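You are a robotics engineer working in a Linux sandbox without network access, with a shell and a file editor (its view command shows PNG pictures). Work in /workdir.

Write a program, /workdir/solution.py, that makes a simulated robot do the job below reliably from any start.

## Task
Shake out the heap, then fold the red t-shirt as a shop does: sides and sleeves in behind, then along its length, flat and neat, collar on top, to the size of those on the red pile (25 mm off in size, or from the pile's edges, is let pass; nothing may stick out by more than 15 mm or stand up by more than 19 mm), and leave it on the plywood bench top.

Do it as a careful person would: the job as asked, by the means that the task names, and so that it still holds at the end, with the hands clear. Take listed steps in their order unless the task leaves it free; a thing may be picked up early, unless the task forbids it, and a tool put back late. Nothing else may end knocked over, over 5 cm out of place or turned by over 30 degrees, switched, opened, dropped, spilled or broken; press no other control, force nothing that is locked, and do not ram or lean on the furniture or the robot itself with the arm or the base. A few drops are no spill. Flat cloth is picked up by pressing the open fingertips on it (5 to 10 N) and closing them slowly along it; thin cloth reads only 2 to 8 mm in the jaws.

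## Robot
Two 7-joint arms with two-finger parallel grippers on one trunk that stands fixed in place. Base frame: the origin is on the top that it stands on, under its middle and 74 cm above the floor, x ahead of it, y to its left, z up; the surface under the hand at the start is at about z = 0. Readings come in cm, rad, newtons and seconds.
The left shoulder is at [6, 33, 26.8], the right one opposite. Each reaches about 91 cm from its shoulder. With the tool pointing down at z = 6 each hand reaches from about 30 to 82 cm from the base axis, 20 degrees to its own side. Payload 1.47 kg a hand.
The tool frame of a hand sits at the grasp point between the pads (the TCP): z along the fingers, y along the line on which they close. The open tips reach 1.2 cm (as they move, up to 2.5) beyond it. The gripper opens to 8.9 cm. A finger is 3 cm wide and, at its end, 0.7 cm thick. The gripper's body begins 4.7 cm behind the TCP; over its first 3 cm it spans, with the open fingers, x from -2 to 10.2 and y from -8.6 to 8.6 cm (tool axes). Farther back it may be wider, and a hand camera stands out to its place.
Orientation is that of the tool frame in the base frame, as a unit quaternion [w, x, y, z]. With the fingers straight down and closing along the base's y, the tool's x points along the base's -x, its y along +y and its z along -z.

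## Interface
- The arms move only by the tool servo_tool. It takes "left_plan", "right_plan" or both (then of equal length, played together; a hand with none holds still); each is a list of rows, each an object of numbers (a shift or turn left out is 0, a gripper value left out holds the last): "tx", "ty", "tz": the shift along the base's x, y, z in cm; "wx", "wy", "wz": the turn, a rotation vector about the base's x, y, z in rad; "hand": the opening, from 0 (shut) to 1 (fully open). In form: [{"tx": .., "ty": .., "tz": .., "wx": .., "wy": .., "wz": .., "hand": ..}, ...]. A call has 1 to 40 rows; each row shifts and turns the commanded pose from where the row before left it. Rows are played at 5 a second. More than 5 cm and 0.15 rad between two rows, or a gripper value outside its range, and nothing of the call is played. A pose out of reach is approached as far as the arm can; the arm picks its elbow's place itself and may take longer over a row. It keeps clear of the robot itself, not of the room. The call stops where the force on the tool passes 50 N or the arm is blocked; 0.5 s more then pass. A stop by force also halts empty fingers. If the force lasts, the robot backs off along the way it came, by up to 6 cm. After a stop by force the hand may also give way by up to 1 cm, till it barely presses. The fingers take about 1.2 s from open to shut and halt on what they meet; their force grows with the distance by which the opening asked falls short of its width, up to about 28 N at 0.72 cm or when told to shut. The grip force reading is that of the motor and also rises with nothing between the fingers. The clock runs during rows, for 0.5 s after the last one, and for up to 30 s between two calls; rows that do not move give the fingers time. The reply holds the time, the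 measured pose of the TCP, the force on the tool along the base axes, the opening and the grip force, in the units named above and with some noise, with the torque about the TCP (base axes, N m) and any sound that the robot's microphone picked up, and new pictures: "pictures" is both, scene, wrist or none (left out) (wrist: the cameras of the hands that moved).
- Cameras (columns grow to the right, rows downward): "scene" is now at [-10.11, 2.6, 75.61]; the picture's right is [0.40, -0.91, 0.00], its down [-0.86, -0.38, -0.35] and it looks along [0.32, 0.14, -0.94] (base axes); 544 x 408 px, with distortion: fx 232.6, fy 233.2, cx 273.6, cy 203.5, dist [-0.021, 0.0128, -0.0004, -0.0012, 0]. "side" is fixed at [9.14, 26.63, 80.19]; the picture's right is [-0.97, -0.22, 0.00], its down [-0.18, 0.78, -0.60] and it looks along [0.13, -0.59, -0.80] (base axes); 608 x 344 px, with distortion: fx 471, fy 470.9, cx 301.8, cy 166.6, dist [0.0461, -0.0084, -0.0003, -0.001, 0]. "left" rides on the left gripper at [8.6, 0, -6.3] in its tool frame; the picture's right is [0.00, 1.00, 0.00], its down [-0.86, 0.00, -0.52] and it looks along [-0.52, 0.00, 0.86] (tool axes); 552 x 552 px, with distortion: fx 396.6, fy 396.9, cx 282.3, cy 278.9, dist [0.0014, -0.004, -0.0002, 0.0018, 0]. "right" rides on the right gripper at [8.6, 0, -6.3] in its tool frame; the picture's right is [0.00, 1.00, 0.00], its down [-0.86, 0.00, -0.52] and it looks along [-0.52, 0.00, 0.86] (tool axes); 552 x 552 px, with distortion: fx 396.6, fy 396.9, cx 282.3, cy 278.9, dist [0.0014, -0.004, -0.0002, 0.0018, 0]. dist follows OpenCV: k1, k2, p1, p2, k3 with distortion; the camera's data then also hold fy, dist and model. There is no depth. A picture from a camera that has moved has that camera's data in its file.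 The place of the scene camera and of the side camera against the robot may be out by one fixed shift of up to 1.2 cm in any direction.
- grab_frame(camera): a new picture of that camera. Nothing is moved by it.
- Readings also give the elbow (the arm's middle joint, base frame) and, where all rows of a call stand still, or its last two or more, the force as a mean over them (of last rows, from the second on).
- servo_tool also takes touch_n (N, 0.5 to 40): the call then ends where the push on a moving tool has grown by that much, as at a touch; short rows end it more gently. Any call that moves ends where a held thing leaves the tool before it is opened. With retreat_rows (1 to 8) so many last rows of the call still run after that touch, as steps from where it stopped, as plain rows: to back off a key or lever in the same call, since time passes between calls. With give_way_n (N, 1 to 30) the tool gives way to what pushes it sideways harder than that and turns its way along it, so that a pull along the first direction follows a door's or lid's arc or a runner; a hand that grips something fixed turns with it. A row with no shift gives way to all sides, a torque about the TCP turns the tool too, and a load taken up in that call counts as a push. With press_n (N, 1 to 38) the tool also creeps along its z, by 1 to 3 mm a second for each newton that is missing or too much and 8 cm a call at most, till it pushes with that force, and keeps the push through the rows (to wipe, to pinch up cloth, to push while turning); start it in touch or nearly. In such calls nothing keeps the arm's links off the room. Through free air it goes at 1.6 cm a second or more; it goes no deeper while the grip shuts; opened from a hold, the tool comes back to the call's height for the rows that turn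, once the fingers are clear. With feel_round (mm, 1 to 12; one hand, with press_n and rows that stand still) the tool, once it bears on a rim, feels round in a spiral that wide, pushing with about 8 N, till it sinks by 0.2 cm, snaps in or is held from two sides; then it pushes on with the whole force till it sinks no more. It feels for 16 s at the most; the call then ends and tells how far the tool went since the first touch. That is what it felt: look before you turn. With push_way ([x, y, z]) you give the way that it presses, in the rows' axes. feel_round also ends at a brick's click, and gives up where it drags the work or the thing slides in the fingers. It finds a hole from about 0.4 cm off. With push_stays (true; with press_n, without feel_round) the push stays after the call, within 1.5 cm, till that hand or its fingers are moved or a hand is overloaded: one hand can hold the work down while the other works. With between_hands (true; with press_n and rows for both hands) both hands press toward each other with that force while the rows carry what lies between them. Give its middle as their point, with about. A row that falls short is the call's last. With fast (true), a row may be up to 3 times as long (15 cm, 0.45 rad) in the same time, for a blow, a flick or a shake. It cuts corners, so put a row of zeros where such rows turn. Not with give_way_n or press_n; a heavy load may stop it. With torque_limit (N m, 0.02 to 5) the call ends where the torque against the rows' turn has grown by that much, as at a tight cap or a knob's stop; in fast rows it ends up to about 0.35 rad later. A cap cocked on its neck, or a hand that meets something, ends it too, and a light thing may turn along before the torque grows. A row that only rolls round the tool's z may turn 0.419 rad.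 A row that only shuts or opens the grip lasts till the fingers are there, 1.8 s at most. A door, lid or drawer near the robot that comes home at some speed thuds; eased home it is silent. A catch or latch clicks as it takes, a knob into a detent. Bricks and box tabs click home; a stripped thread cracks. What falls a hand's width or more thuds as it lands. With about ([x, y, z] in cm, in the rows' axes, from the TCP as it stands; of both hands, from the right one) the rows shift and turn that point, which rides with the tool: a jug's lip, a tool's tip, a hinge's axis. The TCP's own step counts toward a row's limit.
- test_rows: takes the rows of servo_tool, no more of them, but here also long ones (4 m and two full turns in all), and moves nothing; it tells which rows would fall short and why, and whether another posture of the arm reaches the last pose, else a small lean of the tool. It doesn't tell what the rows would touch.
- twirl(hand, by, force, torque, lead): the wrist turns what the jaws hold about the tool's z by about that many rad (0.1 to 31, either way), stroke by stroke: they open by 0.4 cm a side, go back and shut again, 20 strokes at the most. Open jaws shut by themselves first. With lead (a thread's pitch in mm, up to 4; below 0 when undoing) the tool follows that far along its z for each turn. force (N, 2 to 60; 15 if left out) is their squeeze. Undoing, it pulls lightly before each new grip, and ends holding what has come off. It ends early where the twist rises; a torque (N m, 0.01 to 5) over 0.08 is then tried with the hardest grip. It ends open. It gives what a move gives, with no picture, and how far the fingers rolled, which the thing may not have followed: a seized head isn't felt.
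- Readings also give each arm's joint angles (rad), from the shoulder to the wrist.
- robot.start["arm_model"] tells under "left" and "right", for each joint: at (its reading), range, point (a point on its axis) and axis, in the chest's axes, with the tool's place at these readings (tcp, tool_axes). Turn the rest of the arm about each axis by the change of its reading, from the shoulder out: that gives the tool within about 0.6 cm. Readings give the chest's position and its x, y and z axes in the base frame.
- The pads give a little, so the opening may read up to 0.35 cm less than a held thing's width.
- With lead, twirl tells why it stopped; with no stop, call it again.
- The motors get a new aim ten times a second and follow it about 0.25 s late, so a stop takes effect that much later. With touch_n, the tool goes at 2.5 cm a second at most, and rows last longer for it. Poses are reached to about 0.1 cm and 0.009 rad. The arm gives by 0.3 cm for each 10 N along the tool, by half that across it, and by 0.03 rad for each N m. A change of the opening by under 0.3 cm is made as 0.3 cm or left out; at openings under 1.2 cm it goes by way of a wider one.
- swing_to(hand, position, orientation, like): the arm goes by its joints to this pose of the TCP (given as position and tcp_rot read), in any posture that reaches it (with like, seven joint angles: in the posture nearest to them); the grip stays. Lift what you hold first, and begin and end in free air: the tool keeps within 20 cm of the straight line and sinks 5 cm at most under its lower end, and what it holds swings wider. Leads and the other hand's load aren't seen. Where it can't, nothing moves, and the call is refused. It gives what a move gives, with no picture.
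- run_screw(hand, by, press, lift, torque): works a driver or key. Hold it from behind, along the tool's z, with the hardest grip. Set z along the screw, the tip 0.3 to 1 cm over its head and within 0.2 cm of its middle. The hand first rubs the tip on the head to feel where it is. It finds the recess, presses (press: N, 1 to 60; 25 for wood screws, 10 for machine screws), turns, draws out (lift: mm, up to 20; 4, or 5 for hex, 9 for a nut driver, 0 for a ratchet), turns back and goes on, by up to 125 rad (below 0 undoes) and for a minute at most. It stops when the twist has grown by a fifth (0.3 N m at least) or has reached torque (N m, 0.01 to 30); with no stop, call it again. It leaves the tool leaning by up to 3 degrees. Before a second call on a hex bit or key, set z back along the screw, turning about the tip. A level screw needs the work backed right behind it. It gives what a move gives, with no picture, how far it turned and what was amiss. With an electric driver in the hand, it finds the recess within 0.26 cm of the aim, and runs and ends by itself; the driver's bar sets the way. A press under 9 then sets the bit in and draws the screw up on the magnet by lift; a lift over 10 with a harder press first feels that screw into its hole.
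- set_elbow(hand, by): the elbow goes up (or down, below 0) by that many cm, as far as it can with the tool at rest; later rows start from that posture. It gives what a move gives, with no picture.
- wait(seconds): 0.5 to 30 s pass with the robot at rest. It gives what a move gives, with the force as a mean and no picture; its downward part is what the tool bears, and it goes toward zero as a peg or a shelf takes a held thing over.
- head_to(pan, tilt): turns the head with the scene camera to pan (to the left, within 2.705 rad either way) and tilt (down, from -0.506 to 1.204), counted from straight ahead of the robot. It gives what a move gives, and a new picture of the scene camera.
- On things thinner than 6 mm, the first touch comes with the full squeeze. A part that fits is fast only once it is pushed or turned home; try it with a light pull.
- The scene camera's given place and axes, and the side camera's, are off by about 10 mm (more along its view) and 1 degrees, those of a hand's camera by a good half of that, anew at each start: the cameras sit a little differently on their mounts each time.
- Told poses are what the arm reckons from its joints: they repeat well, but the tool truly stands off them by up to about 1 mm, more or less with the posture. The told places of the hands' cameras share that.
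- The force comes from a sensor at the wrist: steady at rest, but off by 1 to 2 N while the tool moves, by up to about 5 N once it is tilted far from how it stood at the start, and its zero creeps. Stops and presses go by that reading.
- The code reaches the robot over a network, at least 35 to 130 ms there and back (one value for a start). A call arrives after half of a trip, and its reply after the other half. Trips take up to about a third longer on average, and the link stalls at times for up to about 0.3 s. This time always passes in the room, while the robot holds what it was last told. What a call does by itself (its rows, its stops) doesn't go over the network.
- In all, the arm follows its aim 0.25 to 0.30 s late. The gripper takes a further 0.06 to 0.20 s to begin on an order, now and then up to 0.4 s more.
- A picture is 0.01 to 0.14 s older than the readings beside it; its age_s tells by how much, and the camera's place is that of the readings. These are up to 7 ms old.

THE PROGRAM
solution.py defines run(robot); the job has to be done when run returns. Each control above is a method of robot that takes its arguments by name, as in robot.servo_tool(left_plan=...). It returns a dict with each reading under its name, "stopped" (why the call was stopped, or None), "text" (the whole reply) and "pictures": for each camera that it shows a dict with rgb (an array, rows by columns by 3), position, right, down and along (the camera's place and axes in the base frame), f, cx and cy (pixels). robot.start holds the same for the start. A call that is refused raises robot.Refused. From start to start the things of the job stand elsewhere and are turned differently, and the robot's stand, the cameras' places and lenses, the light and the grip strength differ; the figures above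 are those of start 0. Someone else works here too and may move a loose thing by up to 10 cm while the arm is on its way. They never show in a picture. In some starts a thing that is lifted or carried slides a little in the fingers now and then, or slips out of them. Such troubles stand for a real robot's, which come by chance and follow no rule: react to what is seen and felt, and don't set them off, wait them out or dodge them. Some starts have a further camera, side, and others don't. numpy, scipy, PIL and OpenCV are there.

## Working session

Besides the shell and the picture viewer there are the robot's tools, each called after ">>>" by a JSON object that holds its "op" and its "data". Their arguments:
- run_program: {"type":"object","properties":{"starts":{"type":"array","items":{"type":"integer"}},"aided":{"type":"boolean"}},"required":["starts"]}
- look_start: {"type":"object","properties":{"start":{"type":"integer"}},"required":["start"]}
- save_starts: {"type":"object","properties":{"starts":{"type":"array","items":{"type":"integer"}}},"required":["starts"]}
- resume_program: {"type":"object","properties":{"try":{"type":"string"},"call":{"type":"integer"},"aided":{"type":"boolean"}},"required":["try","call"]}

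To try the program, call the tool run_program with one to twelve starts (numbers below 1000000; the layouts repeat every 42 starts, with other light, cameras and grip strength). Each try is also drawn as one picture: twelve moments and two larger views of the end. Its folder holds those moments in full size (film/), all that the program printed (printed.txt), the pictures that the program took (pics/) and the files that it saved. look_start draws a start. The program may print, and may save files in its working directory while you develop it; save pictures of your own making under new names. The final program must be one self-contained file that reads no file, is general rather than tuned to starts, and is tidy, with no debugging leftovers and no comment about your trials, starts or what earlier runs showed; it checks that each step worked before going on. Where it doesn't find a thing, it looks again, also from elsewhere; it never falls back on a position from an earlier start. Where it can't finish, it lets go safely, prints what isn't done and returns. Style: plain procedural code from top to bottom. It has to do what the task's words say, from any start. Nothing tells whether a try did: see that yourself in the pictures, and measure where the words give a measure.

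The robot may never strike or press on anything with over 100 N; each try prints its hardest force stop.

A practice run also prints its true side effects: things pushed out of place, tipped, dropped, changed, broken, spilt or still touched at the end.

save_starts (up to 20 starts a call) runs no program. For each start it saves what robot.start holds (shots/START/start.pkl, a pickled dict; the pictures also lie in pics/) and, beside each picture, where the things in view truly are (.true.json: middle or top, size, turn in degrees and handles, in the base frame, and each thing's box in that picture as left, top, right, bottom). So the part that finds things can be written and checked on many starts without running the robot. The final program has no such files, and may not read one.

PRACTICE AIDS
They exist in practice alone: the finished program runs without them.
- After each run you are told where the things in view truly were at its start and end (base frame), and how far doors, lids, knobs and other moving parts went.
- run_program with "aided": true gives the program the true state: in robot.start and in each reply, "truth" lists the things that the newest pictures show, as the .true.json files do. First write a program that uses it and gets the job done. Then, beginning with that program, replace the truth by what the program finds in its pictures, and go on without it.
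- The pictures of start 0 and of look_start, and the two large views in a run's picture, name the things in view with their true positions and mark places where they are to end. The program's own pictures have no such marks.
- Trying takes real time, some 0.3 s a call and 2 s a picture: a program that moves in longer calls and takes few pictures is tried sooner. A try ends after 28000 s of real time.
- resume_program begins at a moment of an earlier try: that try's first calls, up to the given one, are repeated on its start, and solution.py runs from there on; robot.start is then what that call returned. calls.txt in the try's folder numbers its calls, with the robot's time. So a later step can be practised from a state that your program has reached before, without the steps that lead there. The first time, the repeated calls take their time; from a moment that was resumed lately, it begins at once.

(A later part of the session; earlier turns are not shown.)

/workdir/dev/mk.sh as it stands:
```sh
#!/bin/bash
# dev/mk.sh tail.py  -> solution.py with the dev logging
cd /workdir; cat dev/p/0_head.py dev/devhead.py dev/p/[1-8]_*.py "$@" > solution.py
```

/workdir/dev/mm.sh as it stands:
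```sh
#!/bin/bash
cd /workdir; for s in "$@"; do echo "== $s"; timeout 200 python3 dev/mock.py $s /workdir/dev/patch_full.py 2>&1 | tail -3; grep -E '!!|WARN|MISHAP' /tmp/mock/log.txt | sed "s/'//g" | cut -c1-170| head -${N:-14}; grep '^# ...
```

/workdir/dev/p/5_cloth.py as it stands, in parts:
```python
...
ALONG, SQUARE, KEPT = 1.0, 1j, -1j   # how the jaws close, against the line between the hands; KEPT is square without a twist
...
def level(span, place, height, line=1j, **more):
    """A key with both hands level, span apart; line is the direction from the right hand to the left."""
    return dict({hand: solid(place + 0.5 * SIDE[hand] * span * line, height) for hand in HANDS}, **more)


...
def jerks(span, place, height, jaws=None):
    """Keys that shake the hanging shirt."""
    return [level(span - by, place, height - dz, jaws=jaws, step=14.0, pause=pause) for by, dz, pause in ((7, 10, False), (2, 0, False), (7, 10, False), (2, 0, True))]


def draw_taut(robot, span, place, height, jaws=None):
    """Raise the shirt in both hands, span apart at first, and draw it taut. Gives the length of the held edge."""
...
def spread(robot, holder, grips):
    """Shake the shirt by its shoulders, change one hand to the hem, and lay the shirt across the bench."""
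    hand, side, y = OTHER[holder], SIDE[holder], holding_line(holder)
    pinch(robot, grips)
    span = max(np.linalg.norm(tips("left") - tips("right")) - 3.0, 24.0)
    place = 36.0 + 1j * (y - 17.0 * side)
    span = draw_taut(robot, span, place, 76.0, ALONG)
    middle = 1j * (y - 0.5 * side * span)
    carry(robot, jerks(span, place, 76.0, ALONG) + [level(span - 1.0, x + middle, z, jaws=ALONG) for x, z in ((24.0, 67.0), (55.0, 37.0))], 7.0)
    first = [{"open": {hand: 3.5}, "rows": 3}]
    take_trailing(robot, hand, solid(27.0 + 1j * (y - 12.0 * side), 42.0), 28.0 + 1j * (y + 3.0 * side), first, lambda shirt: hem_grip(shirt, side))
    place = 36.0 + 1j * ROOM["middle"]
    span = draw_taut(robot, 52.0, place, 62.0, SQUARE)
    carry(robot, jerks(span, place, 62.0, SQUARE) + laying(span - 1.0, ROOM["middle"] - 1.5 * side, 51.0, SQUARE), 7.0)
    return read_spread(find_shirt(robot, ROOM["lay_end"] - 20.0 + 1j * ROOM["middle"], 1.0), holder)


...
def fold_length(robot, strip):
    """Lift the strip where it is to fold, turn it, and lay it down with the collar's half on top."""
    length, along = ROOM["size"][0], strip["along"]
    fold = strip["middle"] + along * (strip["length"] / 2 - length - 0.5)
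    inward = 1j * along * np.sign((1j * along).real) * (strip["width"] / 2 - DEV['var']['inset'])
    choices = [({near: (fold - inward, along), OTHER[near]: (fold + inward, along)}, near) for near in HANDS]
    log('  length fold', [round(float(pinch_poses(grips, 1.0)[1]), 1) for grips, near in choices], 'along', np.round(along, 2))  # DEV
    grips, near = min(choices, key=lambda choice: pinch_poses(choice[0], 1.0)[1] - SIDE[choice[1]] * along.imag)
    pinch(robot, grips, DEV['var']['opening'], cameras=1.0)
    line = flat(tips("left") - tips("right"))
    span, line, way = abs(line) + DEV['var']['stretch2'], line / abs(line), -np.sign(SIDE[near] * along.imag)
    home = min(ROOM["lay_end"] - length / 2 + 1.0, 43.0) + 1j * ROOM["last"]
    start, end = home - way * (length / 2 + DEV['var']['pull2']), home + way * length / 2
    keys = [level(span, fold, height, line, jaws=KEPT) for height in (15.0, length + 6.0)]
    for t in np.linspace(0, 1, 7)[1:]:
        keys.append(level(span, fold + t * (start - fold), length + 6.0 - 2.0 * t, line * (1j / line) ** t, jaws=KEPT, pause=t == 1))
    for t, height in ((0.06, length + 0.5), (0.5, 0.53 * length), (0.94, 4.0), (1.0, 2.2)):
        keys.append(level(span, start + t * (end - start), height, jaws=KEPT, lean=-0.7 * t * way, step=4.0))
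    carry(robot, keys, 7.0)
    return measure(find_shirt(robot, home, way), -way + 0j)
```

```bash
cd /workdir; python3 - <<'E'
s=open('/workdir/dev/p/5_cloth.py').read()
s=s.replace("""    place = 36.0 + 1j * (y - 17.0 * side)
    span = draw_taut(robot, span, place, 76.0, ALONG)""","""    place = 41.0 + 1j * (y - 17.0 * side)
    span = draw_taut(robot, span, place, 74.0, ALONG)""").replace("jerks(span, place, 76.0, ALONG)","jerks(span, place, 74.0, ALONG)")
old=s[s.index("    keys = [level(span, fold, height, line, jaws=KEPT) for height in (15.0"):s.index("    for t, height in ((0.06")]
new='''    early = np.clip((abs(fold.imag) - 12.0) / 45.0, 0.0, 0.5)   # far to one side, the near hand has to get out from under the other arm
    keys = []
    for t, height in [(0.0, 15.0), (early, length + 6.0)] + [(t, length + 5.0) for t in np.linspace(early, 1, 6)[1:]]:
        keys.append(level(span, fold + (t - min(t, early)) / (1 - early) * (start - fold), height, line * (1j / line) ** t, jaws=KEPT, pause=t == 1))
'''
s=s.replace(old,new)
open('/workdir/dev/p/5_cloth.py','w').write(s)
E
export OPENBLAS_NUM_THREADS=1; dev/mk.sh dev/x_full.py; for W in 1 -1; do for s in 1 6 23 ; do W=$W N=12 dev/mm.sh $s; grep -E 'yawed|length fold' /tmp/mock/log.txt | tail -4|head -3; done; done
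```

```text
== 1
#44 [    6 cpu 6.8] 108.5 13rows carry<spread<fold_shirt  WARN {r short: 5.4} 
  !! {right j7: (0.1, 18), right short: (3.6, 18)} of 19
#45 [    7 cpu 6.9] 112.9 19rows look_at<take_trailing<spread  WARN {r short: 11.3, r long: 1} 
#91 [   12 cpu 12.5] 223.4 3rows    
  length fold [0.2, 0.5] along 1j
      yawed [-84, -90] fingers [[0.4, -0.2], [0.3, 0.2]] jaws [3, -2]
      yawed [-2, -11] fingers [[-0.0, 0.0], [-0.3, 0.1]] jaws [0, -15]
== 6
#50 [    7 cpu 7.2] 118.5 17rows draw_taut<spread<fold_shirt  WARN {r short: 10.6} 
  !! {right backwall: (2.2, 5)} of 16
#53 [    8 cpu 7.9] 126.9 16rows carry<spread<fold_shirt  WARN {r walls: 2.2} 
#60 [    9 cpu 9.0] 145.2 16rows carry<turn_over<fold_shirt  WARN {l pole/4: 1.7} 
#71 [   10 cpu 10.4] 175.6 15rows pinch<fold_length<fold_shirt  WARN {l clash: 3.1, r clash: 3.1} 
#73 [   11 cpu 11.0] 181.6 20rows carry<fold_length<fold_shirt  WARN {l clash: 5.0, r clash: 5.0} 
#93 [   12 cpu 12.1] 219.2 5rows    
  length fold [2.3, 7.5] along (-0+1j)
      yawed [-57, -90] fingers [[0.2, -0.6], [0.2, -0.0]] jaws [15, 0]
      yawed [-11, -10] fingers [[-0.0, 0.2], [-0.6, 0.2]] jaws [0, -15]
== 23
  !! {arms: (0.4, 6)} of 11
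#47 [    6 cpu 6.4] 111.8 11rows pinch<take_trailing<spread  WARN {l clash: 6.8, r clash: 6.8} 
#67 [   10 cpu 9.9] 165.1 14rows look_down<find_shirt<fold_sides  WARN {r short: 4.4} 
#69 [   10 cpu 10.0] 172.2 15rows pinch<fold_length<fold_shirt  WARN {l clash: 2.6, r clash: 2.6} 
#71 [   10 cpu 10.7] 178.2 20rows carry<fold_length<fold_shirt  WARN {l clash: 4.3, r clash: 4.3} 
#87 [   11 cpu 11.7] 211.3 6rows carry_basket<move_basket  WARN {r short: 3.2} 
#91 [   12 cpu 12.0] 217.2 5rows    
  length fold [4.5, 11.6] along (-0+1j)
      yawed [-25, -91] fingers [[0.2, -0.6], [0.2, -0.1]] jaws [15, 1]
      yawed [-11, -1] fingers [[-0.0, 0.0], [-0.6, -0.0]] jaws [0, 0]
== 1
#41 [    6 cpu 6.0] 100.3 12rows draw_taut<spread<fold_shirt  WARN {r short: 7.9} 
#57 [    9 cpu 8.8] 143.9 17rows carry<turn_over<fold_shirt  WARN {r short: 10.3} 
#89 [   12 cpu 12.2] 216.6 3rows    
  length fold [0.5, 0.2] along (-0-1j)
      yawed [69, 74] fingers [[0.3, -0.1], [0.3, 0.3]] jaws [-15, -18]
      yawed [16, 4] fingers [[-0.2, 0.1], [-0.3, 0.3]] jaws [1, -12]
== 6
#40 [    5 cpu 5.3] 92.4 13rows pinch<shake_out<fold_shirt  WARN {r basket/12: 1.7} 
#41 [    5 cpu 5.4] 93.8 4rows pinch<shake_out<fold_shirt  WARN {r basket/12: 1.7} 
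#42 [    6 cpu 6.3] 101.0 33rows look_at<take_trailing<take_lowest  WARN {r basket/12: 1.7} 
#69 [   11 cpu 11.2] 173.9 16rows carry<turn_over<fold_shirt  WARN {l pole/4: 1.8} 
#80 [   12 cpu 12.7] 204.3 15rows pinch<fold_length<fold_shirt  WARN {l clash: 2.5, r clash: 2.5} 
  !! {arms: (2.9, 8)} of 20
#82 [   13 cpu 13.3] 210.3 20rows carry<fold_length<fold_shirt  WARN {l clash: 14.5, r clash: 14.5} 
#103 [   14 cpu 14.6] 249.4 5rows    
  length fold [2.3, 7.5] along (-0+1j)
      yawed [-57, -90] fingers [[0.2, -0.6], [0.2, -0.0]] jaws [15, 0]
      yawed [-11, -10] fingers [[-0.0, 0.2], [-0.6, 0.2]] jaws [0, -15]
== 23
  !! {arms: (0.4, 6)} of 11
#58 [    8 cpu 8.5] 143.3 11rows pinch<take_trailing<spread  WARN {l clash: 6.8, r clash: 6.8} 
#77 [   11 cpu 11.6] 195.1 14rows look_down<find_shirt<fold_sides  WARN {r short: 6.4} 
#79 [   11 cpu 11.8] 202.2 15rows pinch<fold_length<fold_shirt  WARN {l clash: 2.6, r clash: 2.6} 
#81 [   12 cpu 12.4] 208.2 20rows carry<fold_length<fold_shirt  WARN {l clash: 4.3, r clash: 4.3} 
#98 [   13 cpu 13.5] 242.8 6rows carry_basket<move_basket  WARN {r short: 3.2} 
#102 [   13 cpu 13.7] 248.7 5rows    
  length fold [4.5, 11.6] along (-0+1j)
      yawed [-25, -91] fingers [[0.2, -0.6], [0.2, -0.1]] jaws [15, 1]
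      yawed [-11, -1] fingers [[-0.0, 0.0], [-0.6, -0.0]] jaws [0, 0]
```

>>> {"op": "run_program", "data": {"starts": [0,1,2,5,6,11,15,17,19,21,23,39], "aided": true}}

```text
start 0: the program ran to its end; ended at 391 s after 114 calls; force stops 0; side effects: none; picture: runs/016_start0/film.png
truly, at the start (base frame, cm): plywood bench top top [34.0, -22.0, 0.0], turned -90.0 degrees; red t-shirt middle [18.6, -5.4, 4.6], its own corners (two of the hem, then the upper outer ends) [[8.8, -1.1, 0.2], [12.0, -3.0, 0.2], [9.0, -9.3, 3.0], [9.1, -8.0, 0.4]], the middle of its top edge [24.5, -7.5, 7.9], 13% lying open; washing basket middle [46.3, 27.1, 4.3], turned 151.0 degrees
truly, at the end (base frame, cm): plywood bench top top [34.0, -22.0, 0.0], turned -90.0 degrees; red t-shirt middle [41.0, -10.7, 1.5], its own corners (two of the hem, then the upper outer ends) [[52.1, 4.6, 0.3], [48.1, -26.6, 0.2], [49.7, -23.2, 0.3], [50.9, 0.1, 0.8]], the middle of its top edge [60.1, -8.2, 0.8], 38% lying open; washing basket middle [46.6, 28.2, 4.3], turned 151.0 degrees

start 1: the program ran to its end; ended at 246 s after 67 calls; force stops 0; side effects: none; picture: runs/016_start1/film.png
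truly, at the start (base frame, cm): plywood bench top top [34.0, -27.0, 0.0], turned -90.0 degrees; red t-shirt middle [18.7, -10.4, 4.6], its own corners (two of the hem, then the upper outer ends) [[8.8, -6.1, 0.2], [12.0, -8.0, 0.2], [9.0, -14.3, 3.0], [9.1, -13.0, 0.4]], the middle of its top edge [24.5, -12.5, 7.9], 13% lying open; folded red t-shirt middle [21.9, -69.8, 3.7], turned -84.0 degrees; folded red t-shirt middle [23.3, -68.7, 1.7], turned -87.0 degrees; shirt board middle [22.5, -69.4, 0.4], turned -85.0 degrees; washing basket middle [34.3, 27.9, 4.3], turned -176.0 degrees
truly, at the end (base frame, cm): plywood bench top top [34.0, -27.0, 0.0], turned -90.0 degrees; red t-shirt middle [54.1, -1.5, 1.0], its own corners (two of the hem, then the upper outer ends) [[37.0, 24.0, 0.2], [58.8, 32.3, 0.6], [31.9, -5.9, 0.1], [61.0, -9.2, 3.5]], the middle of its top edge [58.2, -27.1, 0.2], 49% lying open

start 2: the program ran to its end; ended at 293 s after 78 calls; force stops 0; side effects: shirt basket was pushed out of place; picture: runs/016_start2/film.png
truly, at the start (base frame, cm): plywood bench top top [34.0, -27.0, 0.0], turned -90.0 degrees; red t-shirt middle [19.4, -11.6, 4.6], its own corners (two of the hem, then the upper outer ends) [[29.2, -15.9, 0.2], [26.0, -14.0, 0.2], [29.0, -7.7, 3.0], [28.9, -9.0, 0.4]], the middle of its top edge [13.5, -9.5, 7.9], 12% lying open; washing basket middle [33.4, 15.3, 4.3], turned 176.0 degrees; folded red t-shirt middle [16.5, -68.6, 3.7], turned -83.0 degrees; folded red t-shirt middle [18.0, -67.3, 1.7], turned -86.0 degrees; shirt board middle [17.2, -68.1, 0.4], turned -84.0 degrees
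truly, at the end (base frame, cm): plywood bench top top [34.0, -27.0, 0.0], turned -90.0 degrees; red t-shirt middle [49.0, 2.7, 1.2], its own corners (two of the hem, then the upper outer ends) [[61.9, -34.1, 0.2], [33.2, -11.6, 0.2], [59.4, 31.6, 1.7], [37.4, -3.2, 0.1]], the middle of its top edge [47.4, 25.7, 0.2], 42% lying open
Starting again: the shoulders were not found

start 5: the program ran to its end; ended at 291 s after 79 calls; force stops 0; side effects: none; picture: runs/016_start5/film.png
truly, at the start (base frame, cm): plywood bench top top [21.0, -8.0, 0.0], turned 90.0 degrees; red t-shirt middle [36.3, -24.6, 4.6], its own corners (two of the hem, then the upper outer ends) [[46.2, -28.9, 0.2], [43.0, -27.0, 0.2], [46.0, -20.7, 3.0], [45.9, -22.1, 0.4]], the middle of its top edge [30.5, -22.5, 7.9], 13% lying open; washing basket middle [26.8, -55.6, 4.3], turned 20.0 degrees
truly, at the end (base frame, cm): plywood bench top top [21.0, -8.0, 0.0], turned 90.0 degrees; red t-shirt middle [51.3, -17.9, 1.6], its own corners (two of the hem, then the upper outer ends) [[25.4, -37.3, 0.2], [55.9, -53.2, 2.4], [56.7, -28.6, 1.0], [48.5, 6.9, 0.1]], the middle of its top edge [48.1, 0.3, 3.2], 48% lying open
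Starting again: the fingers did not catch the shirt
Starting again: the shoulders were not found

start 6: the program ran to its end; ended at 274 s after 79 calls; force stops 0; side effects: none; picture: runs/016_start6/film.png
truly, at the start (base frame, cm): plywood bench top top [21.0, -8.0, 0.0], turned 90.0 degrees; red t-shirt middle [36.3, -24.6, 4.6], its own corners (two of the hem, then the upper outer ends) [[46.2, -28.9, 0.2], [43.0, -27.0, 0.2], [46.0, -20.7, 3.0], [45.9, -22.1, 0.4]], the middle of its top edge [30.5, -22.5, 7.9], 13% lying open; washing basket middle [28.5, -57.2, 4.3], turned 29.0 degrees; folded red t-shirt middle [37.3, 22.5, 3.7], turned 94.0 degrees; folded red t-shirt middle [35.8, 21.6, 1.7], turned 92.0 degrees; shirt board middle [36.7, 22.1, 0.4], turned 93.0 degrees
truly, at the end (base frame, cm): plywood bench top top [21.0, -8.0, 0.0], turned 90.0 degrees; red t-shirt middle [40.3, -31.0, 0.9], its own corners (two of the hem, then the upper outer ends) [[18.0, -60.2, 1.8], [52.9, -62.7, 0.9], [39.3, -16.8, 3.2], [20.6, -23.3, 0.1]], the middle of its top edge [54.9, -15.0, 0.2], 63% lying open
Starting again: the fingers did not catch the shirt
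Starting again: the shirt's end was not seen
Starting again: the shirt does not lie spread out

start 11: the program ran to its end; ended at 283 s after 79 calls; force stops 0; side effects: none; picture: runs/016_start11/film.png
truly, at the start (base frame, cm): plywood bench top top [21.0, 22.0, 0.0], turned 90.0 degrees; red t-shirt middle [36.4, 5.4, 4.6], its own corners (two of the hem, then the upper outer ends) [[46.2, 1.1, 0.2], [43.0, 3.0, 0.2], [46.0, 9.3, 3.0], [45.9, 7.9, 0.4]], the middle of its top edge [30.5, 7.5, 7.9], 13% lying open; folded red t-shirt middle [32.1, 62.0, 3.7], turned 89.0 degrees; washing basket middle [30.0, -20.6, 4.3], turned 12.0 degrees; folded red t-shirt middle [30.4, 61.7, 1.7], turned 87.0 degrees; shirt board middle [31.5, 61.6, 0.4], turned 88.0 degrees
truly, at the end (base frame, cm): plywood bench top top [21.0, 22.0, 0.0], turned 90.0 degrees; red t-shirt middle [38.3, 6.7, 0.7], its own corners (two of the hem, then the upper outer ends) [[22.6, -22.2, 0.5], [53.5, -32.8, 1.1], [34.8, 18.3, 0.9], [24.4, 30.5, 0.6]], the middle of its top edge [51.5, 35.7, 0.2], 72% lying open
Starting again: a move stopped in row 11 (right hand): the held thing left the tool
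Starting again: the shirt does not lie spread out

start 15: the program ran to its end; ended at 281 s after 78 calls; force stops 0; side effects: none; picture: runs/016_start15/film.png
truly, at the start (base frame, cm): plywood bench top top [34.0, -27.0, 0.0], turned -90.0 degrees; red t-shirt middle [19.6, -12.5, 4.1], its own corners (two of the hem, then the upper outer ends) [[29.1, -11.2, 0.9], [18.8, -14.7, 0.1], [28.2, -1.8, 0.8], [27.1, -18.9, 0.1]], the middle of its top edge [9.0, -9.1, 0.4], 12% lying open; washing basket middle [45.0, 17.1, 4.3], turned 175.0 degrees; folded red t-shirt middle [18.6, -59.4, 3.7], turned -102.0 degrees; folded red t-shirt middle [20.1, -59.1, 1.7], turned -104.0 degrees; shirt board middle [19.3, -59.2, 0.4], turned -103.0 degrees
truly, at the end (base frame, cm): plywood bench top top [34.0, -27.0, 0.0], turned -90.0 degrees; red t-shirt middle [51.4, -3.5, 0.7], its own corners (two of the hem, then the upper outer ends) [[64.6, 38.9, 2.1], [31.1, 6.2, 1.9], [62.3, -39.0, 1.4], [37.7, 6.8, 0.1]], the middle of its top edge [40.1, -25.9, 0.2], 54% lying open
Starting again: the shoulders were not found

start 17: the program ran to its end; ended at 306 s after 85 calls; force stops 0; side effects: none; picture: runs/016_start17/film.png
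truly, at the start (base frame, cm): plywood bench top top [29.0, -27.0, 0.0], turned -90.0 degrees; red t-shirt middle [14.4, -11.6, 4.6], its own corners (two of the hem, then the upper outer ends) [[24.2, -15.9, 0.2], [21.0, -14.0, 0.2], [24.0, -7.7, 3.0], [23.9, -9.0, 0.4]], the middle of its top edge [8.6, -9.5, 7.9], 12% lying open; folded red t-shirt middle [12.8, -60.3, 3.7], turned -105.0 degrees; folded red t-shirt middle [14.2, -59.6, 1.7], turned -108.0 degrees; washing basket middle [36.0, 19.2, 4.3], turned 177.0 degrees; shirt board middle [13.5, -60.1, 0.4], turned -107.0 degrees
truly, at the end (base frame, cm): plywood bench top top [29.0, -27.0, 0.0], turned -90.0 degrees; red t-shirt middle [50.3, -6.5, 1.0], its own corners (two of the hem, then the upper outer ends) [[28.6, -4.1, 0.2], [40.1, -29.7, 0.5], [35.5, -30.6, 0.7], [59.6, 29.6, 1.9]], the middle of its top edge [42.7, 6.0, 0.2], 44% lying open
Starting again: the left arm has no room
Starting again: the left arm has no room
Starting again: a move stopped in row 4 (left hand): the held thing left the tool

start 19: the program ran to its end; ended at 244 s after 62 calls; force stops 0; side effects: none; picture: runs/016_start19/film.png
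truly, at the start (base frame, cm): plywood bench top top [21.0, 22.0, 0.0], turned 90.0 degrees; red t-shirt middle [35.4, 7.5, 4.1], its own corners (two of the hem, then the upper outer ends) [[25.9, 6.2, 0.9], [36.2, 9.7, 0.1], [26.8, -3.2, 0.8], [27.9, 13.9, 0.1]], the middle of its top edge [46.0, 4.0, 0.4], 12% lying open; folded red t-shirt middle [31.8, 62.8, 3.7], turned 75.0 degrees; folded red t-shirt middle [30.4, 62.2, 1.7], turned 72.0 degrees; shirt board middle [31.1, 62.6, 0.4], turned 73.0 degrees; washing basket middle [30.4, -28.5, 4.3], turned 20.0 degrees
truly, at the end (base frame, cm): plywood bench top top [21.0, 22.0, 0.0], turned 90.0 degrees; red t-shirt middle [43.3, 1.6, 0.8], its own corners (two of the hem, then the upper outer ends) [[56.0, 39.6, 0.2], [30.3, 12.4, 2.5], [58.1, -37.5, 0.6], [29.4, 18.5, 0.1]], the middle of its top edge [26.2, -17.8, 0.3], 54% lying open

start 21: the program ran to its end; ended at 298 s after 82 calls; force stops 0; side effects: none; picture: runs/016_start21/film.png
truly, at the start (base frame, cm): plywood bench top top [34.0, -27.0, 0.0], turned -90.0 degrees; red t-shirt middle [19.6, -12.5, 4.1], its own corners (two of the hem, then the upper outer ends) [[29.1, -11.2, 0.9], [18.8, -14.7, 0.1], [28.2, -1.8, 0.8], [27.2, -18.9, 0.1]], the middle of its top edge [9.0, -9.1, 0.4], 12% lying open; washing basket middle [48.5, 15.9, 4.3], turned -169.0 degrees; folded red t-shirt middle [16.2, -67.5, 3.7], turned -85.0 degrees; folded red t-shirt middle [17.7, -66.6, 1.7], turned -88.0 degrees; shirt board middle [16.8, -67.1, 0.4], turned -87.0 degrees
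truly, at the end (base frame, cm): plywood bench top top [34.0, -27.0, 0.0], turned -90.0 degrees; red t-shirt middle [53.5, 0.7, 1.5], its own corners (two of the hem, then the upper outer ends) [[45.4, -23.7, 1.3], [41.0, -23.6, 1.5], [42.0, -11.1, 1.4], [56.0, 26.1, 0.1]], the middle of its top edge [56.6, 21.2, 2.0], 41% lying open
Starting again: the shirt does not lie spread out

start 23: the program ran to its end; ended at 231 s after 65 calls; force stops 0; side effects: none; picture: runs/016_start23/film.png
truly, at the start (base frame, cm): plywood bench top top [21.0, -18.0, 0.0], turned 90.0 degrees; red t-shirt middle [35.4, -32.5, 4.1], its own corners (two of the hem, then the upper outer ends) [[25.9, -33.8, 0.9], [36.2, -30.3, 0.1], [26.7, -43.2, 0.8], [27.9, -26.1, 0.1]], the middle of its top edge [46.0, -36.0, 0.4], 12% lying open; washing basket middle [27.4, -63.3, 4.3], turned -25.0 degrees; folded red t-shirt middle [36.7, 21.9, 3.7], turned 106.0 degrees; folded red t-shirt middle [35.6, 21.0, 1.7], turned 103.0 degrees; shirt board middle [36.2, 21.4, 0.4], turned 105.0 degrees
truly, at the end (base frame, cm): plywood bench top top [21.0, -18.0, 0.0], turned 90.0 degrees; red t-shirt middle [53.2, -44.8, 1.2], its own corners (two of the hem, then the upper outer ends) [[56.6, -3.9, 0.4], [39.9, -41.8, 2.7], [38.1, -64.9, 3.2], [40.7, -42.5, 0.1]], the middle of its top edge [57.8, -68.9, 1.3], 34% lying open

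start 39: the program ran to its end; ended at 284 s after 76 calls; force stops 0; side effects: none; picture: runs/016_start39/film.png
truly, at the start (base frame, cm): plywood bench top top [21.0, -8.0, 0.0], turned 90.0 degrees; red t-shirt middle [35.4, -22.5, 4.1], its own corners (two of the hem, then the upper outer ends) [[25.9, -23.8, 0.9], [36.2, -20.3, 0.1], [26.8, -33.2, 0.8], [27.9, -16.1, 0.1]], the middle of its top edge [46.0, -25.9, 0.4], 12% lying open; washing basket middle [26.0, -59.7, 4.3], turned 10.0 degrees; folded red t-shirt middle [37.6, 31.5, 3.7], turned 88.0 degrees; folded red t-shirt middle [35.9, 31.5, 1.7], turned 86.0 degrees
truly, at the end (base frame, cm): plywood bench top top [21.0, -8.0, 0.0], turned 90.0 degrees; red t-shirt middle [52.8, -24.3, 1.5], its own corners (two of the hem, then the upper outer ends) [[51.3, -0.5, 0.2], [51.0, -12.3, 0.1], [56.0, -50.5, 3.3], [27.7, -10.2, 0.8]], the middle of its top edge [48.5, -41.0, 0.2], 36% lying open
Starting again: the shoulders were not found
```

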